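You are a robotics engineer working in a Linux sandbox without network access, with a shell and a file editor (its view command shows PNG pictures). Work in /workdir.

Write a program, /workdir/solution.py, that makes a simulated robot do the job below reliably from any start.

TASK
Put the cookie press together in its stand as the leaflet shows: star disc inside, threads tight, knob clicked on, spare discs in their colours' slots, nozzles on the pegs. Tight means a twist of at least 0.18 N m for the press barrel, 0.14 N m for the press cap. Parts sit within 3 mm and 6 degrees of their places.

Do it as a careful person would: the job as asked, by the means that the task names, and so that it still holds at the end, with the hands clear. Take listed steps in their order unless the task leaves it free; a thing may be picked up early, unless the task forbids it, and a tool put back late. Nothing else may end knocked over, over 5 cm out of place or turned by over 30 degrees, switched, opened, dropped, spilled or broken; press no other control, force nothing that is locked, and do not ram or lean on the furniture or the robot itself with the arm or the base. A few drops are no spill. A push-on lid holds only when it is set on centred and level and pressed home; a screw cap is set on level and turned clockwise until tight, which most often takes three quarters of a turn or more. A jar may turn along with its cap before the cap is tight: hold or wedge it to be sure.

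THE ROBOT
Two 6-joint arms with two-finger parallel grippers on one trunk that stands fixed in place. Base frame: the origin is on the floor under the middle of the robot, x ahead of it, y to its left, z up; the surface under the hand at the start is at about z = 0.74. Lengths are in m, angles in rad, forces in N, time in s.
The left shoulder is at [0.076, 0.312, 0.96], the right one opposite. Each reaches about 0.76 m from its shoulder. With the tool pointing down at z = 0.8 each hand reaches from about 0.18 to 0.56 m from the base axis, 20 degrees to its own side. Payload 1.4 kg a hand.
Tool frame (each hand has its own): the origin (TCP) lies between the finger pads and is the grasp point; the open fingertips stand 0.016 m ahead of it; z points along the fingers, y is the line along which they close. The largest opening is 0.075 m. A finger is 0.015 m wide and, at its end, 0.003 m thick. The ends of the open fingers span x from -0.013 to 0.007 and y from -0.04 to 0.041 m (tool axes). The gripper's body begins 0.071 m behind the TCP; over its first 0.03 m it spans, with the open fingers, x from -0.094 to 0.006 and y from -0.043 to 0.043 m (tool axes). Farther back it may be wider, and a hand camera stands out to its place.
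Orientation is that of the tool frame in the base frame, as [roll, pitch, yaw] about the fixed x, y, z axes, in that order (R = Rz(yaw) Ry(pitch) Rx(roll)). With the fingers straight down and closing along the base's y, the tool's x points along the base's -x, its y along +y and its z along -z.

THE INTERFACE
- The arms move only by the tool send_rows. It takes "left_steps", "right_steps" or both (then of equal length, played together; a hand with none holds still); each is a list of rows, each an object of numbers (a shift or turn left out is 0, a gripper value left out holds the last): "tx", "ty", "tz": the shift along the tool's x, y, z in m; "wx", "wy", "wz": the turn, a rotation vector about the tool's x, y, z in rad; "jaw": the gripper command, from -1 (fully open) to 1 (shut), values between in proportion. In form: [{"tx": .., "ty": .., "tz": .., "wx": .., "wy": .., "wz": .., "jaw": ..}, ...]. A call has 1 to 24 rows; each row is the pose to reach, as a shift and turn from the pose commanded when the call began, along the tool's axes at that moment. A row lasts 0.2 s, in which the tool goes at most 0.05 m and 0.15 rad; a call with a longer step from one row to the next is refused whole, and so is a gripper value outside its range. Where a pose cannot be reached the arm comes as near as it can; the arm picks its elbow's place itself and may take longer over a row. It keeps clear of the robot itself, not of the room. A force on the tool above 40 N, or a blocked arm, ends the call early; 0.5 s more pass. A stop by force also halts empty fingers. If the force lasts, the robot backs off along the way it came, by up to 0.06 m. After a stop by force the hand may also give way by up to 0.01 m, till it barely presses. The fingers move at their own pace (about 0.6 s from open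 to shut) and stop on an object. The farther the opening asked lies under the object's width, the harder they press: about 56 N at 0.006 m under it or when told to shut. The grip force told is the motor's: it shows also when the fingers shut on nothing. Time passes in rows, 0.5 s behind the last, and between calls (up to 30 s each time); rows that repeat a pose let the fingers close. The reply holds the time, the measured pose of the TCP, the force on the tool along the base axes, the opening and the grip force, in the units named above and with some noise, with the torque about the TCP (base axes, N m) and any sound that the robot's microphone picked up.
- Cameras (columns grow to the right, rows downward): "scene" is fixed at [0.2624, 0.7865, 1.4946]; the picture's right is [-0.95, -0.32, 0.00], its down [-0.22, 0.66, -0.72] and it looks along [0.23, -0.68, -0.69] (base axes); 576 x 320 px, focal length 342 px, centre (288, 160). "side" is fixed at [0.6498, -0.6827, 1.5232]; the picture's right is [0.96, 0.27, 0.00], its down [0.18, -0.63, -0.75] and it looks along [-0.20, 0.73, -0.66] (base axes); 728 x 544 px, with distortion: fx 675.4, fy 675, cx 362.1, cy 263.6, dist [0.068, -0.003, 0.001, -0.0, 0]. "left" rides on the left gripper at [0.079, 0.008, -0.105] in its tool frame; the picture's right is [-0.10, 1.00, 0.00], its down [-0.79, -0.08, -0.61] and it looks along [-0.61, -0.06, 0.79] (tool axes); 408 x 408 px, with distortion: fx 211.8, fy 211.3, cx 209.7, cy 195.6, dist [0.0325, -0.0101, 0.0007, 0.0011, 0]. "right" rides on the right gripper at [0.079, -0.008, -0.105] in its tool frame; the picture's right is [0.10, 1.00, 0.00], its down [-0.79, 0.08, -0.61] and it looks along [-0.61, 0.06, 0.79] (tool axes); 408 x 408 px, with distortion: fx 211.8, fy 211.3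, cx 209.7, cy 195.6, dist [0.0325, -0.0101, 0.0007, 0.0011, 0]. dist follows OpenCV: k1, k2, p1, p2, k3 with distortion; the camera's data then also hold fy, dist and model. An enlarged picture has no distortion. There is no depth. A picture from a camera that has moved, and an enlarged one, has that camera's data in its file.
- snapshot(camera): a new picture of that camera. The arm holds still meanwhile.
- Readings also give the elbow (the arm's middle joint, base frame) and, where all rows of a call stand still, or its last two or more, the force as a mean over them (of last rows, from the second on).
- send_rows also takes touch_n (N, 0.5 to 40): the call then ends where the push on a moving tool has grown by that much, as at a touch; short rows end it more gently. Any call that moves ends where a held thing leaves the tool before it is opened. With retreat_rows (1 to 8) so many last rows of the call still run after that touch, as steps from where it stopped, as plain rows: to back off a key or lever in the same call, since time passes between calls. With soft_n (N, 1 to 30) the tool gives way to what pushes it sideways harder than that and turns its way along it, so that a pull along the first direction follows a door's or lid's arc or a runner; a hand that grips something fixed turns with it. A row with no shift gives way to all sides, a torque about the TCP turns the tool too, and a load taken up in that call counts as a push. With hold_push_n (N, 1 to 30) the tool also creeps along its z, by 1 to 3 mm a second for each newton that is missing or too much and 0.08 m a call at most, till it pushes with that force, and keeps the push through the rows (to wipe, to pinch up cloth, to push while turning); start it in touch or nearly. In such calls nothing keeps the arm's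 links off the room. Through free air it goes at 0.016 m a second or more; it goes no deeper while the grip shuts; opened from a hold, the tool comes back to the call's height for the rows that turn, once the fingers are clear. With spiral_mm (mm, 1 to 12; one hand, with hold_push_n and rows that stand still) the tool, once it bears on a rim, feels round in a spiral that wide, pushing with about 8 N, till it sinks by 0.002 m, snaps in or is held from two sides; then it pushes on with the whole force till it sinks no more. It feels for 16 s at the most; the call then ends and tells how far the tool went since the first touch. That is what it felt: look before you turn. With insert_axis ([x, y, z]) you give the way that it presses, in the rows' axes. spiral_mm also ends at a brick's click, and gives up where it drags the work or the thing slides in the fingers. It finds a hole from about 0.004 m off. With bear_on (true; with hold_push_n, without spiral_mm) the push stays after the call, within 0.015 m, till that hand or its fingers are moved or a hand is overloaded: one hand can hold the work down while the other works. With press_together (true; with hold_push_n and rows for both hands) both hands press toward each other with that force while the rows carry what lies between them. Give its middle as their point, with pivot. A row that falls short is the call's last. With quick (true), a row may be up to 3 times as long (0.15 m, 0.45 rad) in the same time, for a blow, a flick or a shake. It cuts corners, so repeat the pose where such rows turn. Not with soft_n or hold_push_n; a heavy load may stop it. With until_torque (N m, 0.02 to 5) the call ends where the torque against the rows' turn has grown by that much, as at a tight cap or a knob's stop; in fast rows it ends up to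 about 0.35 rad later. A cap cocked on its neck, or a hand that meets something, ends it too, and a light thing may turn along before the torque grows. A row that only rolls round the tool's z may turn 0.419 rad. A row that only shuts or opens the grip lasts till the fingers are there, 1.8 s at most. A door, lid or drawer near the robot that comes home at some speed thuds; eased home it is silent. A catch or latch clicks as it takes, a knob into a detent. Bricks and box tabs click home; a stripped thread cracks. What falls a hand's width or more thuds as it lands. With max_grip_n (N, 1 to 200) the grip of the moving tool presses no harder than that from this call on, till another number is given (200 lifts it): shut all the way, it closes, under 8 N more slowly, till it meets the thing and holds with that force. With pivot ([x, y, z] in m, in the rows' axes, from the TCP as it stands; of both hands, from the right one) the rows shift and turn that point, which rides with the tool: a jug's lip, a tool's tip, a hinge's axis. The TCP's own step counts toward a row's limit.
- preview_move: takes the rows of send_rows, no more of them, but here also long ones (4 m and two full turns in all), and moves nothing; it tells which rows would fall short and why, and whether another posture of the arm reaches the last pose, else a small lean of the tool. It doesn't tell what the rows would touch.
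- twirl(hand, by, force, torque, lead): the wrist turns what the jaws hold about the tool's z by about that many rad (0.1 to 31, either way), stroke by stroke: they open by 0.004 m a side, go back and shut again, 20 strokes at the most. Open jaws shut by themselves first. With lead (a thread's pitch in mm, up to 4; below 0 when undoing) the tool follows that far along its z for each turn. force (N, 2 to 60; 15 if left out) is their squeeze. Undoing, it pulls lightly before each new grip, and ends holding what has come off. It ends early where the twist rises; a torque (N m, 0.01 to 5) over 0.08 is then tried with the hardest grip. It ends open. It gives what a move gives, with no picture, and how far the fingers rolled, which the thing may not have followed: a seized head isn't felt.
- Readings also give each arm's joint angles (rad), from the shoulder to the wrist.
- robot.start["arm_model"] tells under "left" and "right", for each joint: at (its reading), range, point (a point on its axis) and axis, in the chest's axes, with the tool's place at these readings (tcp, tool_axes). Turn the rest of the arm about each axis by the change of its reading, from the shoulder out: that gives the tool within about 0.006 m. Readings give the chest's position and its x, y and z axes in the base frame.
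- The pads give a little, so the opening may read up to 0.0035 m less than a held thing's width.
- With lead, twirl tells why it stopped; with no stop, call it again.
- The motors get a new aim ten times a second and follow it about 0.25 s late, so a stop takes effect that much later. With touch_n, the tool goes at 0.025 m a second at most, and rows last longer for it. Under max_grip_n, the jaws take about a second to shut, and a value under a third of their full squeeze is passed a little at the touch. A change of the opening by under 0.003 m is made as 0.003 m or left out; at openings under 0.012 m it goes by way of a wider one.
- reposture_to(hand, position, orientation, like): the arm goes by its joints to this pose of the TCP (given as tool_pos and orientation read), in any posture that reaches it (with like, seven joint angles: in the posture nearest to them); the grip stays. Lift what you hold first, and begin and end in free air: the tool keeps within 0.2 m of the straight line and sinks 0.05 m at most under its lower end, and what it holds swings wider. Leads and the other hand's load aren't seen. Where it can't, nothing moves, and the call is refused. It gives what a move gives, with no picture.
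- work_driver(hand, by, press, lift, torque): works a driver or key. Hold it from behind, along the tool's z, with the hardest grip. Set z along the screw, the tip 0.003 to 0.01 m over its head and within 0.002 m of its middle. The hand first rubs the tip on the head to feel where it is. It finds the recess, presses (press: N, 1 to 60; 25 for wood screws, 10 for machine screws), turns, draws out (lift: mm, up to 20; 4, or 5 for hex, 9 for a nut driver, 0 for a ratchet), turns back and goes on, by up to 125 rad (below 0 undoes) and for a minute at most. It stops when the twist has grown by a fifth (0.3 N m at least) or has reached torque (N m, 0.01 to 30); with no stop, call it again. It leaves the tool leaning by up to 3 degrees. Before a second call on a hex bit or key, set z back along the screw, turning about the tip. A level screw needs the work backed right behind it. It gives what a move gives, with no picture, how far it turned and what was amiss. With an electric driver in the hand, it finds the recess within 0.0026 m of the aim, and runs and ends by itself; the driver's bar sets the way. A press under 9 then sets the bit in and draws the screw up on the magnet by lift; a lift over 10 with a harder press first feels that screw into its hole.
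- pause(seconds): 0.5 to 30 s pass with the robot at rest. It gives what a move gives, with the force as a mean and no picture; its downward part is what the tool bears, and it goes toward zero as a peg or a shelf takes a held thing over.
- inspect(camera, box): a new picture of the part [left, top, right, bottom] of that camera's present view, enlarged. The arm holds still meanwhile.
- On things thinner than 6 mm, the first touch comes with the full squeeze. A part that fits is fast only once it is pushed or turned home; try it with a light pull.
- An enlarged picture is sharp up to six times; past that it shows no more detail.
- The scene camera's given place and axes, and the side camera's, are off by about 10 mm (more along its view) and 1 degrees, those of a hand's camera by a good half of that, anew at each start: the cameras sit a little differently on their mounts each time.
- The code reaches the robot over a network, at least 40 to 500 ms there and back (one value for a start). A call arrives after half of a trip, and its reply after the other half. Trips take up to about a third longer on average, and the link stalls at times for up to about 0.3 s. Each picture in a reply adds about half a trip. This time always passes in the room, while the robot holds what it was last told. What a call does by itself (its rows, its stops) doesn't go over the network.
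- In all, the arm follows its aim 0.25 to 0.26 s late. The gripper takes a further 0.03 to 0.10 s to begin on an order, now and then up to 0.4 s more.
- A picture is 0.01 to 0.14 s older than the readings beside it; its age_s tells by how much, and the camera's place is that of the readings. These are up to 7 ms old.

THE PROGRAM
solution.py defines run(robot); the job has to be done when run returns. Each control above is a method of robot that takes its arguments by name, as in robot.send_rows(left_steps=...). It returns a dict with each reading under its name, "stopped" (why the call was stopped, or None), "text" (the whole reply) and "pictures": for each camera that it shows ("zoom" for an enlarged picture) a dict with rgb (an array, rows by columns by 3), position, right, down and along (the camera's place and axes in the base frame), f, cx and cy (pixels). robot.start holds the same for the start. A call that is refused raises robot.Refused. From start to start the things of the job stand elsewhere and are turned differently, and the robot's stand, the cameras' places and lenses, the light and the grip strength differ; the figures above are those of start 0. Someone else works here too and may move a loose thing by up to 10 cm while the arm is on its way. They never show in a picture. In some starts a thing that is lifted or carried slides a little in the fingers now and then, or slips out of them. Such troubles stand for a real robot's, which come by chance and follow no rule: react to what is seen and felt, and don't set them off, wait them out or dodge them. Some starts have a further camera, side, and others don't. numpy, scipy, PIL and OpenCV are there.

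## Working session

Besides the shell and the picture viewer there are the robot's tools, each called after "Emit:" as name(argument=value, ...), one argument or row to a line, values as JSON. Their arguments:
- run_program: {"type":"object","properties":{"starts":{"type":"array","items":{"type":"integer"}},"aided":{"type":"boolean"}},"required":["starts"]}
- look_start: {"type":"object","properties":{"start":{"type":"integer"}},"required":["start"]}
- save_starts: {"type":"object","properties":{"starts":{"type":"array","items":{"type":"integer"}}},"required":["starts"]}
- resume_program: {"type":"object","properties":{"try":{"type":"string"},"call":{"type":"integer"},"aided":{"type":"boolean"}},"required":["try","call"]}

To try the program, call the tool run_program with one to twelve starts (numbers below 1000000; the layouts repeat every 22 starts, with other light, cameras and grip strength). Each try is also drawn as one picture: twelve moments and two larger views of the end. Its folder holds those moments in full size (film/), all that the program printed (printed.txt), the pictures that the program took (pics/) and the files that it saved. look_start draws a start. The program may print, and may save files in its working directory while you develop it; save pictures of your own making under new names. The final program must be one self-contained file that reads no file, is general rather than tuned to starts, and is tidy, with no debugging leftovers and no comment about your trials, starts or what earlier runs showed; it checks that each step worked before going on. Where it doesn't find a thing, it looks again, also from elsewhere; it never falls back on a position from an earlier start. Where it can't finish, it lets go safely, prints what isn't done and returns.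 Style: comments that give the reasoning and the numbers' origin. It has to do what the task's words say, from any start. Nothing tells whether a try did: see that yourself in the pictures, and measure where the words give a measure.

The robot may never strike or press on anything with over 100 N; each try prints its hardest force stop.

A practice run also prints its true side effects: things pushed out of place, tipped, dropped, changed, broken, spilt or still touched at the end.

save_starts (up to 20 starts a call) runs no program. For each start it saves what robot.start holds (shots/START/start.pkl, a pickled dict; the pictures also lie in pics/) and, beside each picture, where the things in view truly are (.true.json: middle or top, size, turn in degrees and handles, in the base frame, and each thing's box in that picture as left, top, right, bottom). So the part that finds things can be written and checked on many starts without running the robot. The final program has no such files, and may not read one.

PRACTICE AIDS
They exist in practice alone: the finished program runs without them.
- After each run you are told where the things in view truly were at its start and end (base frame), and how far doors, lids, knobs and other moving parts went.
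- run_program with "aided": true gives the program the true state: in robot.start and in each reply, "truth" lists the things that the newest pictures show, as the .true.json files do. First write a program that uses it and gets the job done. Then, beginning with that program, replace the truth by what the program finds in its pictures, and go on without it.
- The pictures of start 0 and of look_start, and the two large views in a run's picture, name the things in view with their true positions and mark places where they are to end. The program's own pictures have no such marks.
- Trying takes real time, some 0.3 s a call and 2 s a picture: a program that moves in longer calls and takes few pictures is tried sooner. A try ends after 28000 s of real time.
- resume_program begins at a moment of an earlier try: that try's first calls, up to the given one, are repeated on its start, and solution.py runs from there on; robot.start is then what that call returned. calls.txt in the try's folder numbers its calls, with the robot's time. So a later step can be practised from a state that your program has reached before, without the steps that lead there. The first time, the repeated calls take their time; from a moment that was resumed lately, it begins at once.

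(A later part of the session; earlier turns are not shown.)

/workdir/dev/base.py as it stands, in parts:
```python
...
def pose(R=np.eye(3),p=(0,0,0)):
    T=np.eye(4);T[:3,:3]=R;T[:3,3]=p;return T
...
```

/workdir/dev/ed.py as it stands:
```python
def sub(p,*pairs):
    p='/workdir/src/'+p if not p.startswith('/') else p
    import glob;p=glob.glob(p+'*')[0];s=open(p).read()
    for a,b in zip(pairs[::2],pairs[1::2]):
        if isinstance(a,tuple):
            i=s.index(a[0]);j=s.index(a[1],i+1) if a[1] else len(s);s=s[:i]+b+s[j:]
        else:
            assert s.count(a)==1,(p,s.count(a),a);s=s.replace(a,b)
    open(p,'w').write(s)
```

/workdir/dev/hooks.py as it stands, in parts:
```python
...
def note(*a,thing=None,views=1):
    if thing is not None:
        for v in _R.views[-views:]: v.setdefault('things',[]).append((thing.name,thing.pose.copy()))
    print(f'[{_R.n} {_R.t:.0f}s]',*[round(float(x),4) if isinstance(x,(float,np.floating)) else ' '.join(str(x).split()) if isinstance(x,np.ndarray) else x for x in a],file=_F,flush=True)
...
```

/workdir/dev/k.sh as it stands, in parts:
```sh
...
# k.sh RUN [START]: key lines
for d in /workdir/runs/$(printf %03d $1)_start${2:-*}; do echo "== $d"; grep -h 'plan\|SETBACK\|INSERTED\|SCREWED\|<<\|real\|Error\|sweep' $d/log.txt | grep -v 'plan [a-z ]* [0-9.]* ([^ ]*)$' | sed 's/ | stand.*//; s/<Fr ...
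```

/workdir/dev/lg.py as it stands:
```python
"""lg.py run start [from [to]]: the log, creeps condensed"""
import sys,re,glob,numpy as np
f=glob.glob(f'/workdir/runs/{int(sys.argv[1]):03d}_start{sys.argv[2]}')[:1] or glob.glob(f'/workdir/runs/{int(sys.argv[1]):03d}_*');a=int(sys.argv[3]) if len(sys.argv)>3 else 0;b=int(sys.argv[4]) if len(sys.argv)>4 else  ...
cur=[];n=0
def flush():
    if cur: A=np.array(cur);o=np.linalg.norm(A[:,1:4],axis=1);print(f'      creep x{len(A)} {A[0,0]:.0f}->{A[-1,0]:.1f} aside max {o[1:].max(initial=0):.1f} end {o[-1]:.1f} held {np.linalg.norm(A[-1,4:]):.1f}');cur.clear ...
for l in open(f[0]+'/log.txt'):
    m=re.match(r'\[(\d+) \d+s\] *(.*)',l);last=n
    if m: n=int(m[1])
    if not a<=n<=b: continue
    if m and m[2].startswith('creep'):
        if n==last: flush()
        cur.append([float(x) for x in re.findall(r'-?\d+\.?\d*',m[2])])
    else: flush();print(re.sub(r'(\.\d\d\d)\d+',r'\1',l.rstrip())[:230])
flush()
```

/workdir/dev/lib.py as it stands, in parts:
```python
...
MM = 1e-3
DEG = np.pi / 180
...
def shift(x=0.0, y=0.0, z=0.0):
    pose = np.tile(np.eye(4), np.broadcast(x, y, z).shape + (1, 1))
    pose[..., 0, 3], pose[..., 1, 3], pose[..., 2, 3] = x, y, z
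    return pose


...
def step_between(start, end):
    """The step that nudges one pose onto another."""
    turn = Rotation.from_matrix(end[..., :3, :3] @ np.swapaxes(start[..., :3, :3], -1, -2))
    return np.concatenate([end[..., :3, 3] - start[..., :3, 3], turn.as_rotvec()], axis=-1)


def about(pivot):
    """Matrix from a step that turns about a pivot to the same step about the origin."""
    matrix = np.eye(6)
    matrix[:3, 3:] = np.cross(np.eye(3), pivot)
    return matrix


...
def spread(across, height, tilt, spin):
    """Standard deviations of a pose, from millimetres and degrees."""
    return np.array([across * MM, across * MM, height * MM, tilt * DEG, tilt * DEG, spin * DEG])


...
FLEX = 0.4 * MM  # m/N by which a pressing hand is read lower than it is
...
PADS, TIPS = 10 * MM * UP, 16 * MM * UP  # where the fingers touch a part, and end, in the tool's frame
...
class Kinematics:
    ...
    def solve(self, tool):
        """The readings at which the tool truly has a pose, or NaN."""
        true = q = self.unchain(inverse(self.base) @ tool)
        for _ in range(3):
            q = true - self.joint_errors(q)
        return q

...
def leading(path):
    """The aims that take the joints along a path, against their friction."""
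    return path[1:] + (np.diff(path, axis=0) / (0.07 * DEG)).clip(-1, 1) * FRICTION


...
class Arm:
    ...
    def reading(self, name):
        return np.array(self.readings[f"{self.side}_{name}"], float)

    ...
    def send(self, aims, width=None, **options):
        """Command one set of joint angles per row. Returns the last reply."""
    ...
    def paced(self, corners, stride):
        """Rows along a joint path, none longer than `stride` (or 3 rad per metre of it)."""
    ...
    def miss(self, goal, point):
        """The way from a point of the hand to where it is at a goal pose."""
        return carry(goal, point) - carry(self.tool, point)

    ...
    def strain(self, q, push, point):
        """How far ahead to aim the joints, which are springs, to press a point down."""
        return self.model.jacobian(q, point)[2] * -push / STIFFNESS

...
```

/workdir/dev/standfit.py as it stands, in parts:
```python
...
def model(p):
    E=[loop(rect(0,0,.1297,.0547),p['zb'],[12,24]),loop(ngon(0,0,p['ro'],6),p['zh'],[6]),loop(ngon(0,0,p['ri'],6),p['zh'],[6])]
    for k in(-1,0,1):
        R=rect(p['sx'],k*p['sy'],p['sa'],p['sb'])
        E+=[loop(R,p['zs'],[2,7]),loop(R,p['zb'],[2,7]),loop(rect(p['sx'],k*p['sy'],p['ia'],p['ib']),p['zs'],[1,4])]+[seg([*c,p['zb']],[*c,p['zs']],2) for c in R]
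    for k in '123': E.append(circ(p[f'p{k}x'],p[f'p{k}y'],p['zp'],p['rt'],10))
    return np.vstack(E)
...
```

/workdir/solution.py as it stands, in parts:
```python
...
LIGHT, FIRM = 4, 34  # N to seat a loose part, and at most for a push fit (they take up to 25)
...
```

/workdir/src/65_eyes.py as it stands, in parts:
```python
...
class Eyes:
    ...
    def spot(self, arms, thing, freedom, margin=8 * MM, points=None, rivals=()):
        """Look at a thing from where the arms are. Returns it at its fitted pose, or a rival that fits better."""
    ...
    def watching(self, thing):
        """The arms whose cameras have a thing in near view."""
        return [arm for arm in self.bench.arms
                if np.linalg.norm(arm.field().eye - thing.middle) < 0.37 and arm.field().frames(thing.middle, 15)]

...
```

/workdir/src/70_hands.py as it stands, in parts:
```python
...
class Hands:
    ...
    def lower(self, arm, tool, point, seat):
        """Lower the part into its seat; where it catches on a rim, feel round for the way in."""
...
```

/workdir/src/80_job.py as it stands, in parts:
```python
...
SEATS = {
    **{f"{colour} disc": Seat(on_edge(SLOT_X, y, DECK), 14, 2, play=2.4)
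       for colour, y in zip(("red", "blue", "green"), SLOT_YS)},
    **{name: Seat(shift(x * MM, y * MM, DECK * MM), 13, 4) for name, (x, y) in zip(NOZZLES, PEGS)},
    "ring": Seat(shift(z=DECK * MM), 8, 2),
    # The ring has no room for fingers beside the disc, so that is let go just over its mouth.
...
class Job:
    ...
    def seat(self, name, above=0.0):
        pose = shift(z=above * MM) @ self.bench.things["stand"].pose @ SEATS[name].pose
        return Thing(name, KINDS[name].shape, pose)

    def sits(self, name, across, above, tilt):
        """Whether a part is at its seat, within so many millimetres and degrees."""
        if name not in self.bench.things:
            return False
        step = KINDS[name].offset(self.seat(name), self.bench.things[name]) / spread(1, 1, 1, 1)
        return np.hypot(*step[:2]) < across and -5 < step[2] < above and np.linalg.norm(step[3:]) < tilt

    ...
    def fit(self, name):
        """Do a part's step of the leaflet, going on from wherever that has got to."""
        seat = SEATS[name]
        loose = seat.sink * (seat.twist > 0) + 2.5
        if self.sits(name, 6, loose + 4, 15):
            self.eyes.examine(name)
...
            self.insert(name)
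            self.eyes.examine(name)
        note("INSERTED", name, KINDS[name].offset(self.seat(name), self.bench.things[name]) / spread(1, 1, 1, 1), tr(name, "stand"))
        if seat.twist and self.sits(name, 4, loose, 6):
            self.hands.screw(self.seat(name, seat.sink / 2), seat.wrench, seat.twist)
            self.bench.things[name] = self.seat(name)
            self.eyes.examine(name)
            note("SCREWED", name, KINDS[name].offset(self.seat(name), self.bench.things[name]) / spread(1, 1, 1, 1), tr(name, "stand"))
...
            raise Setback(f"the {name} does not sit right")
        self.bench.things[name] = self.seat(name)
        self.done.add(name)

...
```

```bash
cd /workdir/dev && cat > e10.py <<'EOF'
from ed import sub
sub('70', ('        tool = shift(*-arm.miss(tool, point)[:2]) @ tool\n', '    def lower('), '''        steer, left = -arm.miss(tool, point)[:2], -arm.miss(tool, point)[2]
        push, stuck, aside, home = 0, 0, np.zeros(2), False
        while push <= most and left > -6 * MM and not home:
            path = arm.model.solve(shift(*steer, -arm.miss(tool, point)[2] - np.array([0, 3 * MM])) @ tool)
            arm.send(arm.paced(np.array([arm.aim, leading(path)[0] + arm.strain(path[1], push, point)]), 0.01))
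            before, left, aside = left, FLEX * push - arm.miss(tool, point)[2], arm.miss(tool, PADS)[:2]
            note("  push", push, left / MM, -arm.miss(tool, PADS) / MM, steer / MM, step_between(tool, arm.tool)[3:] / DEG, arm.reading("wrist_force"))
            steer += 0.6 * (aside - aside.clip(-1.5 * MM, 1.5 * MM))  # a long part buckles aside, and then jams
            stuck = stuck + 1 if before - left < 1 * MM else 0
            push += 2 if stuck else -1 if before - left > 6 * MM and push else 0
            rests = left < 2.5 * MM and stuck > 1 and np.linalg.norm(aside) < 4 * MM
            home = "snap" in arm.sounds if snaps else rests or left < -4 * MM
        arm.send(arm.paced(np.array([arm.aim, arm.model.solve(shift(*-aside.clip(-1.5 * MM, 1.5 * MM), left) @ tool)]), 0.01))
        return home

''')
sub('65', '''        self.bench.things[name] = self.spot(self.watching(thing), thing, spread(1.5, 3, 3, 3), rivals=rivals)
''', '''        freedom = about(thing.pose[:3, 3] - thing.middle) * spread(1.5, 3, 3, 3)  # it leans about its foot
        self.bench.things[name] = self.spot(self.watching(thing), thing, freedom, rivals=rivals)
''')
sub('80', '''ENCLOSED = {"star disc": "barrel", "plunger": "barrel", "barrel": "cap"}  # hardly to be seen once that part is on
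''', '''# Parts that are hardly to be seen once another is on.
ENCLOSED = {"ring": "barrel", "star disc": "barrel", "plunger": "barrel", "barrel": "cap"}
''', 'self.sits(name, 6, seat.guided + 2, 12):', 'self.sits(name, 20, seat.guided + 2, 20):',
'''        if not self.sits(name, seat.play, 2.5, 6):
            raise''', '''        if not self.sits(name, seat.play, 2.5, 5):
            raise''',
'if seat.snaps or not self.sits(name, seat.play, loose, 6):', 'if seat.snaps or not self.sits(name, seat.play, loose, 5):',
'if not self.sits(name, SEATS[name].play, 2.5, 6):', 'if not self.sits(name, SEATS[name].play, 2.5, 5):')
EOF
python3 e10.py; cd ..; ls runs/043_start110 | head -30; tail -30 runs/043_start110/printed.txt; cat dev/m0.py dev/hooks.py dev/build.py
```

```text
calls.txt
film
film.png
log.pkl
log.txt
pics
printed.txt
solution.py
Setback: the blue disc does not sit right
Setback: the left arm was stopped: stopped in row 17 (left hand): the held thing left the tool; the commanded pose is now the measured one
Setback: the plunger does not sit right
The cookie press is put together.

import pickle, time, traceback
np.set_printoptions(precision=1,suppress=True,linewidth=200)
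class _Rec:
    def __init__(s,r):
        s.r=r;s.start=r.start;s.Refused=r.Refused;s.log=[];s.views=[];s.n=0;s.t=r.start.get('t',0);s.truth=r.start.get('truth');s.simreal=0
    def __getattr__(s,name):
        def f(**k):
            s.n+=1;t=time.time();o=getattr(s.r,name)(**k);s.simreal+=time.time()-t;s.t=o.get('t',s.t)
            if o.get('truth'): s.truth=o['truth']
            s.log.append((s.n,name,k,{a:b for a,b in o.items() if a!='pictures'}))
            if name!='inspect':
                ex=[l for l in o['text'].split('\n') if not l.startswith(('t:','left_','right_','chest','left joints allow','right joints allow'))]
                if ex: note('   <<',name,' | '.join(ex))
            return o
        return f
_R=None;_F=None;_T0=time.time()
def tr(*words):
    al={'red disc':'heart','blue disc':'flower','green disc':'bar disc'};words=[al.get(w,'nozzle' if 'nozzle' in w else w) for w in words]
    return ' | '.join(f"{w} {t['centre']} y{t['yaw']:.0f} t{t['tilt']}" for w in words for t in _R.truth or [] if w in t['name'])
def fresh(arm,*words):
    if not _R.truth: return ''
    arm.look(box=(0,0,400,400));return tr(*words)
def note(*a,thing=None,views=1):
    if thing is not None:
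        for v in _R.views[-views:]: v.setdefault('things',[]).append((thing.name,thing.pose.copy()))
    print(f'[{_R.n} {_R.t:.0f}s]',*[round(float(x),4) if isinstance(x,(float,np.floating)) else ' '.join(str(x).split()) if isinstance(x,np.ndarray) else x for x in a],file=_F,flush=True)
_look=Arm.look;_pan=Arm.panorama
def _look2(self,*a,**k):
    v=_look(self,*a,**k)
    return v if 'box' in k else _keep(self,v)
Arm.panorama=lambda self,*a:_keep(self,_pan(self,*a))
def _keep(self,v):
    _R.views.append(dict(n=_R.n,side=self.side,q=self.q,width=self.width,pose=v.pose,mount=self.model.mount.copy(),rgb=cv2.imencode('.png',v.rgb)[1],f=v.focal,c=v.centre+.5,tag=globals().get('TAG'),errors=self.model.errors.copy(),base=self.model.base.copy(),truth=_R.log[-1][3].get('truth'),held=(self.held.name,self.held.pose.copy()) if self.held else None,readings={a:b for a,b in self.readings.items() if a.startswith(('left_','right_','chest'))}))
    return v
Arm.look=_look2
def wrap(f):
    def g(robot):
        global _R,_F
        _R=_Rec(robot);_F=open('log.txt','w')
        try: f(_R)
        except Exception:
            note(traceback.format_exc());print(traceback.format_exc()[-600:])
        finally:
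            import resource;note('real',round(time.time()-_T0),'in calls',round(_R.simreal),'cpu',round(time.process_time()),'MB',resource.getrusage(0).ru_maxrss//1000)
            pickle.dump(dict(log=_R.log,views=_R.views,start=robot.start,extra=globals().get('EXTRA')),open('log.pkl','wb'))
    return g
exec(open('/workdir/dev/world.py').read())
EXTRA={}
def _shapes(): return {k:v for k,v in globals().items() if isinstance(v,Shape)}
def checkpoint(job,label):
    b=job.bench;b.arms[0].call('pause',seconds=.5);S={id(v):k for k,v in _shapes().items()}
    enc=lambda t:(t.name,S.get(id(t.shape)) or [s.corners for s in t.shape.solids],t.pose.copy())
    EXTRA.setdefault('cp',{})[_R.n]=dict(label=label,things=[enc(t) for t in b.things.values()],readings={k:v for k,v in b.arms[0].readings.items() if k!='pictures'},done=set(job.done),arrow=job.arrow,setbacks=dict(job.setbacks),
        arms=[dict(errors=a.model.errors.copy(),mount=a.model.mount,base=a.model.base,held=a.held and enc(a.held),sight=list(job.calibration.sightings[a]),d={k:np.copy(getattr(a,k)) for k in('aim','lag')},known=a.aim_known) for a in b.arms])
    return 'CHECKPOINT '+label
def restore(robot,folder,n):
    L=pickle.load(open(f'/workdir/runs/{folder}/log.pkl','rb'));c=L['extra']['cp'][n];robot.start=L['extra'].get('start',L['start']);EXTRA['start']=robot.start;job=Job(robot);b=job.bench;robot.n=n
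    dec=lambda e:Thing(e[0],_shapes()[e[1]] if isinstance(e[1],str) else Shape([Solid(c/MM) for c in e[1]]),e[2])
    b.things.clear();b.things.update({e[0]:dec(e) for e in c['things']});b.arms[0].readings.update(c['readings']);job.done=set(c['done']);job.arrow=c.get('arrow',True);job.setbacks.update(c.get('setbacks',{}));b.explored=True
    for a,s in zip(b.arms,c['arms']):
        a.model.set_errors(s['errors']);a.model.mount=s['mount'];a.model.base=s.get('base',a.model.base);a.held=s['held'] and dec(s['held']);job.calibration.sightings[a]=s['sight'];a.__dict__.update(s['d']);a.aim_known=s['known']
    job.take_stock=lambda:job.__dict__.pop('take_stock')
    return job
def _one_thread():
    import ctypes
    cv2.setNumThreads(1)
        L=ctypes.CDLL(p)
        for f in('scipy_openblas_set_num_threads64_','scipy_openblas_set_num_threads','openblas_set_num_threads'):
            if hasattr(L,f): getattr(L,f)(1)
try: _one_thread()
except Exception: pass
"""build.py [final | <devmain file>]: concatenate src into solution.py"""
import glob,sys
src=''.join(open(f).read() for f in sorted(glob.glob('/workdir/src/*.py')))
open('/workdir/dev/lib.py','w').write(src+'\n\ndef note(*a,**k): pass\n')
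if len(sys.argv)>1:
    if sys.argv[1]=='final':
        out=''.join(l for l in src.splitlines(True) if not l.strip().startswith('note(')).rstrip()+'\n'
    else:
        out=src+'\n'+open('/workdir/dev/hooks.py').read()+'\n'+open(sys.argv[1]).read()+'\nrun=wrap(run)\n'
    open('/workdir/solution.py','w').write(out)
```

```bash
cd /workdir && for s in 110 112 113 114 115 116 117; do python3 dev/lg.py 043 $s | grep -E "INSERTED|SCREWED" | grep -vE "disc \[" | awk '{$1="";$2="";print}' | sed 's/| stand.*//' | cut -c1-75 | tr '\n' ';' | sed 's/INSERTED//g; s/nozzle \[0\.[0-9]*, [^;]*;/;/g'; echo; echo; done | cut -c1-900
```

```text
   first nozzle [-1. 0. 0.1 -0.3 0.1 0. ] ;   second nozzle [-1.1 0.9 0.1 -0. -0.1 0. ] ;   third nozzle [-0.7 0.4 -0.5 -0.3 0.2 0. ] ;   ring [-0.4 0.3 0. 0.2 0.2 0.4] ring [0.465, 0.109, 0.768] y145 t;   barrel [ 0.1 0.8 6.2 0. -0.1 0. ] barrel [0.466, 0.109, 0.811] y;  SCREWED barrel [-0.1 0.1 -0. -0. -0.1 0. ] barrel [0.466, 0.108, 0.805] y;   plunger [-5.1 -5.3 1.8 2.4 -3.1 0. ] plunger [0.462, 0.105, 0.82;   plunger [-0.8 0. 2. 0.2 -0.9 0. ] plunger [0.465, 0.109, 0.821] ;   cap [-0.6 0.2 5.9 -0.1 -0.2 0. ] cap [0.465, 0.108, 0.85] y124 t;  SCREWED cap [-0.2 0. -0.1 0.1 -0.5 0. ] cap [0.466, 0.108, 0.844] y117 t0;   knob [ 0.6 -1. -1.7 0.8 2.4 -0. ] knob [0.466, 0.108, 0.877] y90;

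   first nozzle [-1.2 1. 0.1 -0. -0.1 -0. ] ;   second nozzle [-1. 0.7 0.3 0.1 -0. -0. ] ;   third nozzle [-0.7 1.1 0.5 -0.4 0.5 0. ] ;   ring [-0.6 0.7 0.1 0.4 0.2 0.9] ring [0.437, 0.05, 0.768] y75 t0;   barrel [-0.8 0.1 6.1 0.2 -0.1 -0. ] barrel [0.437, 0.05, 0.811] ;  SCREWED barrel [-0.2 -0.1 0.2 -0. -0. -0. ] barrel [0.438, 0.05, 0.805] y;   plunger [ 0.1 0.1 0.5 -0.1 -0.3 -0. ] plunger [0.438, 0.05, 0.81;   cap [-0.4 0.1 6.1 -0.3 -0.2 -0. ] cap [0.438, 0.05, 0.85] y-68 t;  SCREWED cap [-0. 0.2 0.2 -0.3 0.1 -0. ] cap [0.438, 0.05, 0.844] y-69 t0 ;   knob [-0.1 0.1 -1.1 -1.4 1.8 0. ] knob [0.438, 0.05, 0.877] y109;

   first nozzle [-0.6 -0.4 0.4 0.1 0.1 -0. ] ;   second nozzle [-0.8 0.5 0.5 -0.3 0.3 0. ] ;   third nozzle [-0.8 0.1 0.1 0.6 -0.2 -0. ] ;   ring [-0.5 0.1 0. -0.3 0.3 0.6] ring [0.5, 0.12, 0.768] y-147 t0;   barrel [-0.4 0.5 6. -0.2 0.2 0. ] barrel [0.5, 0.12, 0.811] y-13;  SCREWED barrel [ 0.1 0.3 -0.6 -0.2 0.1 0. ] barrel [0.501, 0.12, 0.805] y;   plunger [ 1. 1.1 0.8 0.6 0.8 -0. ] plunger [0.502, 0.12, 0.82] y;   cap [-0.3 -0.1 6.3 -0.5 0. 0. ] cap [0.501, 0.12, 0.85] y-150 t0;  SCREWED cap [ 0.1 0.4 -0.2 -0.2 0.3 0. ] cap [0.501, 0.12, 0.844] y-157 t;   knob [ 0.5 0.5 -1.5 -1.8 1.5 0. ] knob [0.501, 0.119, 0.877] y-9;

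   first nozzle [-1.2 0.1 0.1 0.3 0.2 0. ] ;   second nozzle [-0.2 1.5 0.1 -0.7 -0.1 -0. ] ;   third nozzle [1.6 0.1 0.1 0.5 0.6 0. ] ;   ring [-0.6 -0.3 0.1 -0.2 0.4 0.1] ring [0.455, 0.11, 0.768] y69 ;   barrel [-0.8 0.5 6.5 -0.2 0.1 -0. ] barrel [0.455, 0.111, 0.811];  SCREWED barrel [ 0. 0.2 -0.2 -0.3 0.2 -0. ] barrel [0.456, 0.11, 0.805] y;   plunger [ 0.2 0.6 0.6 0.2 -0. 0. ] plunger [0.456, 0.111, 0.819];   cap [ 0.2 0.2 6.1 -0.4 0.2 -0. ] cap [0.456, 0.11, 0.85] y9 t0 ;  SCREWED cap [ 0.1 0.4 -0.2 0.2 -0.3 -0. ] cap [0.456, 0.11, 0.844] y2 t0 ;   knob [ 0.3 -0.2 -1.4 2.1 1.2 0. ] knob [0.456, 0.111, 0.877] y-9;

   first nozzle [-0.6 -0.2 0.2 -0.3 0.4 -0. ] ;   second nozzle [-1.1 -0.5 0.2 0.1 0.2 0. ] ;   third nozzle [-0.4 0.5 0.1 -0.3 0.2 -0. ] ;   ring [-1.1 -0.2 0.2 0.5 0.3 0.1] ring [0.479, -0.015, 0.768] y77;   barrel [-0.1 0.5 6.1 -0.1 0.2 0. ] barrel [0.48, -0.015, 0.811] ;  SCREWED barrel [ 0. 0.2 -0. -0.2 0.1 -0. ] barrel [0.48, -0.015, 0.805] y;   plunger [-0. -0. 0.4 -0.3 -0.1 -0. ] plunger [0.48, -0.015, 0.82;   cap [-0.3 0. 6.3 0.1 0.1 0. ] cap [0.48, -0.015, 0.85] y2 t0 ;  SCREWED cap [0. 0.1 0.2 0.4 0.2 0. ] cap [0.48, -0.015, 0.844] y2 t0 ;   knob [ 0.6 0.3 -1.3 0.1 2.5 0. ] knob [0.481, -0.015, 0.877] y10;

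   first nozzle [ 0.4 0.6 -0. -0.2 -0.3 0. ] ;   second nozzle [-0.2 -0. -0.1 0.2 0.8 -0. ] ;   third nozzle [-0.7 0.8 0.1 -0.1 0.6 -0. ] ;   ring [ 0.6 -0.2 0. -0.2 0.9 0.2] ring [0.57, 0.171, 0.768] y45 t;   barrel [ 0.7 -0.4 5.7 -0.3 0.1 -0. ] barrel [0.57, 0.17, 0.811] ;  SCREWED barrel [ 0.1 -0.2 0.1 -0.1 0.4 -0. ] barrel [0.57, 0.171, 0.805] ;   plunger [ 0.2 -0.2 0.4 -0.3 -0.1 0. ] plunger [0.57, 0.171, 0.82;   cap [ 0.4 -0.2 6.1 0. 0.2 -0. ] cap [0.57, 0.171, 0.85] y-67 t0 ;  SCREWED cap [ 0.7 -0. -0.1 -0.2 0.1 -0. ] cap [0.57, 0.171, 0.844] y-69 t;   knob [ 1.5 -0.9 -1.4 0.7 2.2 -0. ] knob [0.571, 0.171, 0.877] y6;

   first nozzle [-1.2 0.5 -0.1 -0.1 0.3 0. ] ;   second nozzle [-0.3 0. -0.1 -0.3 -0.3 -0. ] ;   third nozzle [ 0.6 0.5 0.3 -0.5 0.6 -0. ] ;   ring [-0.7 0.3 -0. 0. 0.2 -0. ] ring [0.518, 0.093, 0.768] y-158;   barrel [-0.7 -0.4 5.9 -0.2 0. -0. ] barrel [0.518, 0.092, 0.811];  SCREWED barrel [ 0.3 0.2 -0.4 -0.2 0. -0. ] barrel [0.519, 0.092, 0.805] ;   plunger [-0.1 0.1 0.6 -0.6 -0.6 -0. ] plunger [0.518, 0.092, 0.8;   cap [ 0.4 0.2 6.1 -0.6 0.5 -0. ] cap [0.519, 0.092, 0.85] y-84 t;  SCREWED cap [ 0.5 0.4 -0.4 -0.5 -0.1 -0. ] cap [0.519, 0.092, 0.844] y-88;   knob [ 0.6 -0.7 -1.5 0.9 2.7 0. ] knob [0.519, 0.092, 0.877] y13;
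```

```bash
cd /workdir/dev && cat > e11.py <<'EOF'
from ed import sub
sub('80', '''    play: float = 3  # mm that it may be off, from the task; less where the seat does not centre it
''', '''    leeway: float = 1  # times the task's 3 mm and 6 degrees, by which it may seem to be off
''', '14, 2, play=2.4)', '14, 2, leeway=0.8)',
'''("plunger",), FIRM, snaps=True),''', '''("plunger",), FIRM, snaps=True, leeway=1.5),''',
'''# In the order of the leaflet's steps.
''', '''# In the order of the leaflet's steps. A slot does not centre its disc, so the cameras'
# error is taken off its leeway; the black knob is hard to measure, but its click vouches for it.
''',
'''    def take_stock(self):''', '''    def sits_right(self, name, above=2.5):
        return self.sits(name, 3 * SEATS[name].leeway, above * max(SEATS[name].leeway, 1), 6 * SEATS[name].leeway)

    def take_stock(self):''',
'if seat.snaps or not self.sits(name, seat.play, loose, 5):', 'if seat.snaps or not self.sits_right(name, loose):',
'if not self.sits(name, seat.play, 2.5, 5):', 'if not self.sits_right(name):',
'if not self.sits(name, SEATS[name].play, 2.5, 5):', 'if not self.sits_right(name):')
EOF
python3 e11.py; cd ..; python3 dev/build.py dev/m0.py; python3 -c "import ast;ast.parse(open('solution.py').read())"
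```

```text
(no output)
```

Emit:
run_program(
  starts=[118,119,120,121,122,123,124,111],
  aided=true,
)

```text
start 118: the program ran to its end; ended at 1413 s after 1356 calls; force stops 0; side effects: none; picture: runs/044_start118/film.png
truly, at the start (base frame, m): cookie press stand middle [0.547, 0.058, 0.756], turned 135.0 degrees; six-sided press ring middle [0.549, 0.25, 0.76], turned 95.0 degrees; star disc middle [0.501, -0.288, 0.761], turned 113.0 degrees; heart disc middle [0.551, -0.282, 0.773], turned 93.0 degrees; flower disc middle [0.631, -0.278, 0.773], turned 93.0 degrees; bar disc middle [0.591, -0.28, 0.773], turned 93.0 degrees; press plunger middle [0.496, -0.181, 0.806], turned 87.0 degrees; icing nozzle middle [0.448, 0.408, 0.771], turned 103.0 degrees; icing nozzle middle [0.544, 0.336, 0.771], turned 55.0 degrees; icing nozzle middle [0.504, 0.395, 0.771], turned 103.0 degrees; press barrel middle [0.561, 0.43, 0.774], turned -78.0 degrees; press cap middle [0.63, 0.323, 0.758], turned 172.0 degrees; press knob middle [0.564, -0.197, 0.763], turned -118.0 degrees; plain drying board middle [0.533, 0.35, 0.745], turned -77.0 degrees; striped tea towel middle [0.57, -0.43, 0.763], its own corners [[0.57, -0.462, 0.741], [0.68, -0.37, 0.749], [0.567, -0.375, 0.779], [0.414, -0.519, 0.741]], 21% lying open
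truly, at the end (base frame, m): cookie press stand middle [0.547, 0.058, 0.756], turned 135.0 degrees; six-sided press ring middle [0.546, 0.059, 0.768], turned 74.0 degrees; star disc middle [0.546, 0.059, 0.762], turned 173.0 degrees; heart disc middle [0.46, 0.097, 0.782], turned 135.0 degrees; flower disc middle [0.484, 0.121, 0.782], turned 136.0 degrees; bar disc middle [0.508, 0.144, 0.782], turned 135.0 degrees; press plunger middle [0.546, 0.059, 0.819], turned 124.0 degrees; icing nozzle middle [0.605, 0.032, 0.779], turned 123.0 degrees; icing nozzle middle [0.638, 0.001, 0.779], turned 47.0 degrees; icing nozzle middle [0.588, -0.021, 0.779], turned 46.0 degrees; press barrel middle [0.546, 0.059, 0.805], turned 39.0 degrees; press cap middle [0.546, 0.059, 0.844], turned 168.0 degrees; press knob middle [0.546, 0.059, 0.877], turned -45.0 degrees; plain drying board middle [0.533, 0.35, 0.745], turned -77.0 degrees; striped tea towel middle [0.57, -0.43, 0.763], its own corners [[0.57, -0.462, 0.741], [0.68, -0.37, 0.749], [0.567, -0.375, 0.779], [0.414, -0.519, 0.741]], 21% lying open
Setback: the right arm was stopped: stopped in row 3 (right hand): the arm was blocked; the commanded pose is now the measured one
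The cookie press is put together.

start 119: the program ran to its end; ended at 1938 s after 1389 calls; force stops 0; side effects: none; picture: runs/044_start119/film.png
truly, at the start (base frame, m): cookie press stand middle [0.461, 0.074, 0.756], turned 29.0 degrees; six-sided press ring middle [0.457, 0.293, 0.76], turned 105.0 degrees; star disc middle [0.446, -0.293, 0.761], turned 114.0 degrees; heart disc middle [0.496, -0.287, 0.773], turned 94.0 degrees; flower disc middle [0.576, -0.282, 0.773], turned 94.0 degrees; bar disc middle [0.536, -0.284, 0.773], turned 94.0 degrees; press plunger middle [0.464, -0.047, 0.753], turned -178.0 degrees; icing nozzle middle [0.438, 0.425, 0.771], turned 93.0 degrees; icing nozzle middle [0.419, 0.374, 0.771], turned 121.0 degrees; icing nozzle middle [0.497, 0.45, 0.771], turned -71.0 degrees; press barrel middle [0.54, 0.386, 0.774], turned -121.0 degrees; press cap middle [0.578, 0.264, 0.758], turned -83.0 degrees; press knob middle [0.57, -0.176, 0.763], turned 4.0 degrees; plain drying board middle [0.512, 0.355, 0.745], turned -87.0 degrees; striped tea towel middle [0.57, -0.43, 0.763], its own corners [[0.57, -0.462, 0.741], [0.68, -0.37, 0.749], [0.567, -0.375, 0.779], [0.414, -0.519, 0.741]], 21% lying open; slotted drying board middle [0.512, -0.231, 0.752], turned -86.0 degrees
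truly, at the end (base frame, m): cookie press stand middle [0.461, 0.074, 0.756], turned 29.0 degrees; six-sided press ring middle [0.461, 0.074, 0.768], turned 85.0 degrees; star disc middle [0.46, 0.074, 0.762], turned 175.0 degrees; heart disc middle [0.522, 0.145, 0.782], turned 29.0 degrees; flower disc middle [0.537, 0.116, 0.782], turned 29.0 degrees; bar disc middle [0.554, 0.087, 0.782], turned 29.0 degrees; press plunger middle [0.462, 0.075, 0.819], turned -48.0 degrees; icing nozzle middle [0.38, 0.002, 0.779], turned 7.0 degrees; icing nozzle middle [0.373, 0.056, 0.779], turned 36.0 degrees; icing nozzle middle [0.42, 0.024, 0.779], turned -126.0 degrees; press barrel middle [0.461, 0.074, 0.805], turned 63.0 degrees; press cap middle [0.461, 0.074, 0.844], turned 94.0 degrees; press knob middle [0.462, 0.075, 0.877], turned 98.0 degrees; plain drying board middle [0.512, 0.355, 0.745], turned -87.0 degrees; striped tea towel middle [0.57, -0.43, 0.763], its own corners [[0.57, -0.462, 0.741], [0.68, -0.37, 0.749], [0.567, -0.375, 0.779], [0.414, -0.519, 0.741]], 21% lying open; slotted drying board middle [0.511, -0.231, 0.752], turned -87.0 degrees
The cookie press is put together.

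start 120: the program ran to its end; ended at 1267 s after 1248 calls; force stops 0; side effects: none; picture: runs/044_start120/film.png
truly, at the start (base frame, m): cookie press stand middle [0.485, -0.029, 0.756], turned -6.0 degrees; six-sided press ring middle [0.431, 0.17, 0.76], turned 50.0 degrees; star disc middle [0.485, -0.329, 0.761], turned 104.0 degrees; heart disc middle [0.535, -0.331, 0.773], turned 84.0 degrees; flower disc middle [0.615, -0.339, 0.773], turned 84.0 degrees; bar disc middle [0.575, -0.335, 0.773], turned 84.0 degrees; press plunger middle [0.637, -0.261, 0.806], turned 172.0 degrees; icing nozzle middle [0.534, 0.253, 0.771], turned -3.0 degrees; icing nozzle middle [0.429, 0.272, 0.771], turned -153.0 degrees; icing nozzle middle [0.601, 0.27, 0.771], turned -76.0 degrees; press barrel middle [0.602, 0.338, 0.773], turned -116.0 degrees; press cap middle [0.573, 0.197, 0.758], turned 92.0 degrees; press knob middle [0.479, -0.247, 0.763], turned 126.0 degrees; slotted drying board middle [0.561, -0.279, 0.752], turned -96.0 degrees; plain drying board middle [0.521, 0.247, 0.745], turned -88.0 degrees; striped tea towel middle [0.57, -0.53, 0.763], its own corners [[0.57, -0.562, 0.741], [0.68, -0.47, 0.749], [0.567, -0.475, 0.779], [0.414, -0.619, 0.741]], 21% lying open
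truly, at the end (base frame, m): cookie press stand middle [0.485, -0.029, 0.756], turned -6.0 degrees; six-sided press ring middle [0.485, -0.029, 0.768], turned -10.0 degrees; star disc middle [0.485, -0.03, 0.762], turned -30.0 degrees; heart disc middle [0.576, -0.006, 0.782], turned 174.0 degrees; flower disc middle [0.572, -0.04, 0.782], turned 174.0 degrees; bar disc middle [0.568, -0.072, 0.782], turned 174.0 degrees; press plunger middle [0.486, -0.029, 0.819], turned -164.0 degrees; icing nozzle middle [0.403, 0.007, 0.779], turned -46.0 degrees; icing nozzle middle [0.422, -0.047, 0.779], turned 144.0 degrees; icing nozzle middle [0.378, -0.041, 0.779], turned -128.0 degrees; press barrel middle [0.485, -0.029, 0.805], turned 121.0 degrees; press cap middle [0.485, -0.029, 0.844], turned -16.0 degrees; press knob middle [0.486, -0.029, 0.877], turned -176.0 degrees; plain drying board middle [0.521, 0.247, 0.745], turned -88.0 degrees; striped tea towel middle [0.57, -0.53, 0.763], its own corners [[0.57, -0.562, 0.741], [0.68, -0.47, 0.749], [0.567, -0.475, 0.779], [0.414, -0.619, 0.741]], 21% lying open; slotted drying board middle [0.563, -0.279, 0.752], turned -96.0 degrees
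The cookie press is put together.

start 121: the program ran to its end; ended at 1339 s after 1309 calls; force stops 0; side effects: none; picture: runs/044_start121/film.png
truly, at the start (base frame, m): cookie press stand middle [0.497, 0.075, 0.756], turned 142.0 degrees; six-sided press ring middle [0.483, 0.289, 0.76], turned 93.0 degrees; star disc middle [0.489, -0.271, 0.761], turned 105.0 degrees; heart disc middle [0.539, -0.272, 0.773], turned 85.0 degrees; flower disc middle [0.618, -0.279, 0.773], turned 85.0 degrees; bar disc middle [0.579, -0.275, 0.773], turned 85.0 degrees; press plunger middle [0.609, -0.134, 0.806], turned 174.0 degrees; icing nozzle middle [0.628, 0.368, 0.771], turned 110.0 degrees; icing nozzle middle [0.453, 0.369, 0.771], turned 126.0 degrees; icing nozzle middle [0.523, 0.355, 0.771], turned -77.0 degrees; press barrel middle [0.572, 0.413, 0.774], turned -89.0 degrees; press cap middle [0.586, 0.304, 0.758], turned 0.0 degrees; press knob middle [0.493, -0.109, 0.763], turned 169.0 degrees; plain drying board middle [0.55, 0.337, 0.745], turned -99.0 degrees; striped tea towel middle [0.57, -0.43, 0.763], its own corners [[0.57, -0.462, 0.741], [0.68, -0.37, 0.749], [0.567, -0.375, 0.779], [0.414, -0.519, 0.741]], 21% lying open
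truly, at the end (base frame, m): cookie press stand middle [0.497, 0.075, 0.756], turned 142.0 degrees; six-sided press ring middle [0.497, 0.075, 0.768], turned 79.0 degrees; star disc middle [0.497, 0.076, 0.762], turned -163.0 degrees; heart disc middle [0.407, 0.102, 0.782], turned 142.0 degrees; flower disc middle [0.427, 0.129, 0.781], turned 142.0 degrees; bar disc middle [0.448, 0.154, 0.781], turned 142.0 degrees; press plunger middle [0.497, 0.075, 0.819], turned -164.0 degrees; icing nozzle middle [0.558, 0.057, 0.779], turned 117.0 degrees; icing nozzle middle [0.595, 0.029, 0.779], turned 122.0 degrees; icing nozzle middle [0.548, 0.003, 0.779], turned -138.0 degrees; press barrel middle [0.497, 0.075, 0.805], turned 116.0 degrees; press cap middle [0.497, 0.075, 0.844], turned -48.0 degrees; press knob middle [0.498, 0.076, 0.877], turned -134.0 degrees; striped tea towel middle [0.57, -0.43, 0.763], its own corners [[0.57, -0.462, 0.741], [0.68, -0.37, 0.749], [0.567, -0.375, 0.779], [0.414, -0.519, 0.741]], 21% lying open; plain drying board middle [0.55, 0.337, 0.745], turned -99.0 degrees
The cookie press is put together.

start 122: the program ran to its end; ended at 1757 s after 1651 calls; force stops 1, the hardest at 140 N; side effects: none; picture: runs/044_start122/film.png
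truly, at the start (base frame, m): cookie press stand middle [0.48, 0.038, 0.756], turned 5.0 degrees; six-sided press ring middle [0.445, 0.28, 0.76], turned -80.0 degrees; star disc middle [0.461, -0.311, 0.761], turned 111.0 degrees; heart disc middle [0.511, -0.307, 0.773], turned 91.0 degrees; flower disc middle [0.591, -0.306, 0.773], turned 91.0 degrees; bar disc middle [0.551, -0.307, 0.773], turned 91.0 degrees; press plunger middle [0.533, -0.174, 0.806], turned -30.0 degrees; icing nozzle middle [0.37, 0.374, 0.75], turned -48.0 degrees; icing nozzle middle [0.506, 0.4, 0.771], turned 174.0 degrees; icing nozzle middle [0.569, 0.323, 0.771], turned 147.0 degrees; press barrel middle [0.631, 0.331, 0.774], turned 169.0 degrees; press cap middle [0.569, 0.215, 0.758], turned -32.0 degrees; press knob middle [0.634, -0.263, 0.763], turned 4.0 degrees; slotted drying board middle [0.53, -0.252, 0.752], turned -89.0 degrees; plain drying board middle [0.533, 0.31, 0.745], turned -92.0 degrees
truly, at the end (base frame, m): cookie press stand middle [0.48, 0.038, 0.756], turned 5.0 degrees; six-sided press ring middle [0.48, 0.038, 0.768], turned -116.0 degrees; star disc middle [0.479, 0.039, 0.762], turned -20.0 degrees; heart disc middle [0.564, 0.078, 0.782], turned -174.0 degrees; flower disc middle [0.567, 0.046, 0.782], turned 5.0 degrees; bar disc middle [0.572, 0.013, 0.782], turned 5.0 degrees; press plunger middle [0.479, 0.038, 0.819], turned 2.0 degrees; icing nozzle middle [0.393, 0.058, 0.779], turned -11.0 degrees; icing nozzle middle [0.422, 0.01, 0.779], turned 104.0 degrees; icing nozzle middle [0.376, 0.007, 0.779], turned 114.0 degrees; press barrel middle [0.48, 0.038, 0.805], turned 66.0 degrees; press cap middle [0.48, 0.038, 0.844], turned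 -16.0 degrees; press knob middle [0.479, 0.038, 0.877], turned -36.0 degrees; striped tea towel middle [0.57, -0.48, 0.763], its own corners [[0.57, -0.512, 0.741], [0.68, -0.42, 0.749], [0.567, -0.425, 0.779], [0.414, -0.569, 0.741]], 21% lying open; slotted drying board middle [0.524, -0.259, 0.752], turned -84.0 degrees; plain drying board middle [0.533, 0.311, 0.745], turned -92.0 degrees
Setback: the red disc does not sit right
Setback: the right arm is stretched out
Setback: the right arm was stopped: stopped in row 2 (right hand): the force on the tool passed its limit at 140 N (the readings are from after the stop); the commanded pose is now the measured one
The cookie press is put together.

start 123: the program ran to its end; ended at 1595 s after 1508 calls; force stops 0; side effects: none; picture: runs/044_start123/film.png
truly, at the start (base frame, m): cookie press stand middle [0.56, 0.117, 0.756], turned -120.0 degrees; six-sided press ring middle [0.529, 0.397, 0.76], turned -33.0 degrees; star disc middle [0.463, -0.225, 0.761], turned 113.0 degrees; heart disc middle [0.513, -0.22, 0.773], turned 93.0 degrees; flower disc middle [0.593, -0.216, 0.773], turned 93.0 degrees; bar disc middle [0.553, -0.218, 0.773], turned 93.0 degrees; press plunger middle [0.328, -0.102, 0.753], turned 133.0 degrees; icing nozzle middle [0.573, 0.302, 0.771], turned 115.0 degrees; icing nozzle middle [0.599, 0.547, 0.75], turned 43.0 degrees; icing nozzle middle [0.436, 0.484, 0.771], turned 77.0 degrees; press barrel middle [0.515, 0.51, 0.772], turned 95.0 degrees; press cap middle [0.638, 0.403, 0.757], turned 130.0 degrees; press knob middle [0.619, -0.122, 0.763], turned 6.0 degrees; plain drying board middle [0.528, 0.395, 0.745], turned -90.0 degrees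; striped tea towel middle [0.57, -0.38, 0.763], its own corners [[0.57, -0.412, 0.741], [0.68, -0.32, 0.749], [0.567, -0.325, 0.779], [0.414, -0.469, 0.741]], 21% lying open; slotted drying board middle [0.531, -0.164, 0.752], turned -87.0 degrees
truly, at the end (base frame, m): cookie press stand middle [0.56, 0.117, 0.756], turned -120.0 degrees; six-sided press ring middle [0.56, 0.117, 0.768], turned -62.0 degrees; star disc middle [0.56, 0.117, 0.762], turned 167.0 degrees; heart disc middle [0.544, 0.024, 0.782], turned -120.0 degrees; flower disc middle [0.515, 0.04, 0.782], turned 60.0 degrees; bar disc middle [0.487, 0.058, 0.782], turned -120.0 degrees; press plunger middle [0.561, 0.118, 0.819], turned 38.0 degrees; icing nozzle middle [0.568, 0.181, 0.779], turned 98.0 degrees; icing nozzle middle [0.626, 0.177, 0.779], turned -82.0 degrees; icing nozzle middle [0.592, 0.22, 0.779], turned 56.0 degrees; press barrel middle [0.56, 0.117, 0.805], turned -152.0 degrees; press cap middle [0.56, 0.117, 0.844], turned 118.0 degrees; press knob middle [0.561, 0.118, 0.877], turned 64.0 degrees; plain drying board middle [0.528, 0.395, 0.745], turned -90.0 degrees; striped tea towel middle [0.57, -0.38, 0.763], its own corners [[0.57, -0.412, 0.741], [0.68, -0.32, 0.749], [0.567, -0.325, 0.779], [0.414, -0.469, 0.741]], 21% lying open
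Setback: the right arm was stopped: stopped in row 3 (right hand): the arm was blocked; the commanded pose is now the measured one
The cookie press is put together.

start 124: the program ran to its end; ended at 1841 s after 1299 calls; force stops 0; side effects: none; picture: runs/044_start124/film.png
truly, at the start (base frame, m): cookie press stand middle [0.474, 0.184, 0.756], turned -160.0 degrees; six-sided press ring middle [0.449, 0.381, 0.76], turned 95.0 degrees; star disc middle [0.433, -0.16, 0.761], turned 104.0 degrees; heart disc middle [0.483, -0.163, 0.773], turned 84.0 degrees; flower disc middle [0.563, -0.172, 0.773], turned 84.0 degrees; bar disc middle [0.523, -0.167, 0.773], turned 84.0 degrees; press plunger middle [0.539, -0.047, 0.806], turned -120.0 degrees; icing nozzle middle [0.454, 0.514, 0.771], turned 83.0 degrees; icing nozzle middle [0.424, 0.454, 0.771], turned -120.0 degrees; icing nozzle middle [0.684, 0.444, 0.75], turned -75.0 degrees; press barrel middle [0.562, 0.43, 0.774], turned -125.0 degrees; press cap middle [0.553, 0.342, 0.758], turned 140.0 degrees; press knob middle [0.44, -0.047, 0.763], turned 9.0 degrees; striped tea towel middle [0.57, -0.33, 0.763], its own corners [[0.57, -0.362, 0.741], [0.68, -0.27, 0.749], [0.567, -0.275, 0.779], [0.414, -0.419, 0.741]], 21% lying open; plain drying board middle [0.514, 0.431, 0.745], turned -97.0 degrees; slotted drying board middle [0.509, -0.111, 0.752], turned -96.0 degrees
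truly, at the end (base frame, m): cookie press stand middle [0.474, 0.185, 0.756], turned -160.0 degrees; six-sided press ring middle [0.474, 0.185, 0.768], turned 17.0 degrees; star disc middle [0.474, 0.185, 0.762], turned 155.0 degrees; heart disc middle [0.402, 0.123, 0.782], turned 21.0 degrees; flower disc middle [0.391, 0.155, 0.782], turned -160.0 degrees; bar disc middle [0.381, 0.185, 0.782], turned 20.0 degrees; press plunger middle [0.475, 0.184, 0.819], turned -106.0 degrees; icing nozzle middle [0.521, 0.227, 0.779], turned 48.0 degrees; icing nozzle middle [0.563, 0.244, 0.779], turned -155.0 degrees; icing nozzle middle [0.562, 0.19, 0.779], turned -122.0 degrees; press barrel middle [0.474, 0.185, 0.805], turned -25.0 degrees; press cap middle [0.474, 0.185, 0.844], turned 94.0 degrees; press knob middle [0.475, 0.184, 0.877], turned -6.0 degrees; plain drying board middle [0.514, 0.431, 0.745], turned -97.0 degrees; striped tea towel middle [0.57, -0.33, 0.763], its own corners [[0.57, -0.362, 0.741], [0.68, -0.27, 0.749], [0.567, -0.275, 0.779], [0.414, -0.419, 0.741]], 21% lying open
The cookie press is put together.

start 111: the program ran to its end; ended at 1185 s after 1105 calls; force stops 0; side effects: none; picture: runs/044_start111/film.png
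truly, at the start (base frame, m): cookie press stand middle [0.589, 0.056, 0.756], turned -94.0 degrees; six-sided press ring middle [0.472, 0.266, 0.76], turned 60.0 degrees; star disc middle [0.476, -0.267, 0.761], turned 114.0 degrees; heart disc middle [0.526, -0.261, 0.773], turned 94.0 degrees; flower disc middle [0.605, -0.256, 0.773], turned 94.0 degrees; bar disc middle [0.565, -0.259, 0.773], turned 94.0 degrees; press plunger middle [0.564, -0.158, 0.806], turned -54.0 degrees; icing nozzle middle [0.471, 0.402, 0.771], turned -25.0 degrees; icing nozzle middle [0.462, 0.343, 0.771], turned 160.0 degrees; icing nozzle middle [0.53, 0.394, 0.771], turned 49.0 degrees; press barrel middle [0.601, 0.378, 0.774], turned 36.0 degrees; press cap middle [0.568, 0.278, 0.758], turned 75.0 degrees; press knob middle [0.449, -0.131, 0.763], turned 9.0 degrees; slotted drying board middle [0.542, -0.205, 0.752], turned -86.0 degrees; plain drying board middle [0.54, 0.357, 0.745], turned -85.0 degrees; striped tea towel middle [0.57, -0.43, 0.763], its own corners [[0.57, -0.462, 0.741], [0.68, -0.37, 0.749], [0.567, -0.375, 0.779], [0.414, -0.519, 0.741]], 21% lying open
truly, at the end (base frame, m): cookie press stand middle [0.589, 0.056, 0.756], turned -94.0 degrees; six-sided press ring middle [0.589, 0.057, 0.768], turned 24.0 degrees; star disc middle [0.588, 0.057, 0.762], turned 166.0 degrees; heart disc middle [0.615, -0.034, 0.782], turned 86.0 degrees; flower disc middle [0.582, -0.031, 0.782], turned 86.0 degrees; bar disc middle [0.55, -0.03, 0.782], turned 86.0 degrees; press plunger middle [0.589, 0.057, 0.819], turned -21.0 degrees; icing nozzle middle [0.62, 0.139, 0.779], turned -52.0 degrees; icing nozzle middle [0.569, 0.118, 0.779], turned 99.0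 degrees; icing nozzle middle [0.572, 0.162, 0.779], turned 22.0 degrees; press barrel middle [0.589, 0.057, 0.805], turned 76.0 degrees; press cap middle [0.589, 0.057, 0.85], turned 7.0 degrees; press knob middle [0.449, -0.131, 0.763], turned 9.0 degrees; plain drying board middle [0.541, 0.357, 0.745], turned -85.0 degrees; striped tea towel middle [0.57, -0.43, 0.763], its own corners [[0.57, -0.462, 0.741], [0.68, -0.37, 0.749], [0.567, -0.375, 0.779], [0.414, -0.519, 0.741]], 21% lying open
Setback: the cap does not sit right
Not done: star disc, barrel, cap, knob
```

```bash
cd /workdir && python3 dev/ev.py 044 && python3 dev/lg.py 044 122 | grep -n SETBACK | cut -c1-420
```

```text
== 044_start111 1105 calls real 2362 in calls 1825 cpu 331 MB 700
   cap: p0.5 L58/38 !does not sit right[1017]
== 044_start118 1356 calls real 2877 in calls 2531 cpu 142 MB 548
   knob: p0.3 R38/45 !right arm was stopped:[1208] @1247 c0.74(554,60,876;10.0)
== 044_start119 1389 calls real 3502 in calls 3115 cpu 171 MB 547
== 044_start120 1248 calls real 2538 in calls 2232 cpu 135 MB 533
== 044_start121 1309 calls real 2698 in calls 2373 cpu 142 MB 542
== 044_start122 1651 calls real 3430 in calls 3022 cpu 193 MB 579
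   red disc: p0.2 R2/180 !does not sit right[172] @212 c0.83(562,63,780;-1.1) p0.2 L2/180
   blue disc: p0.9 R2/180 !right arm is stretched[274] @312 c0.84(578,-319,773;0.3) p1.0 R2/180
   knob: p0.2 R38/30 !right arm was stopped:[1479] @1519 c0.80(595,111,753;-10.0) p2.2 L38/-142 R38/30
== 044_start123 1508 calls real 3180 in calls 2666 cpu 283 MB 584
   knob: p0.4 R38/52 !right arm was stopped:[1306] @1356 c0.76(605,175,777;-7.9) p3.4 L38/-112 R38/52
== 044_start124 1299 calls real 3301 in calls 2900 cpu 189 MB 546
   third nozzle: pinf  blocker barrel L48/-45
78:[172 237s] SETBACK red disc the red disc does not sit right [<FrameSummary file solution.py, line 2393 in run>, <FrameSummary file solution.py, line 2348 in fit>]
133:[274 338s] SETBACK blue disc the right arm is stretched out [<FrameSummary file solution.py, line 993 in creep>, <FrameSummary file solution.py, line 956 in glide>, <FrameSummary file solution.py, line 944 in send_shifts>, <FrameS
860:[1479 1594s] SETBACK knob the right arm was stopped: stopped in row 2 (right hand): the force on the tool passed its limit at 140 N (the readings are from after the stop); the commanded pose is now the measured one [<FrameSummary 
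```

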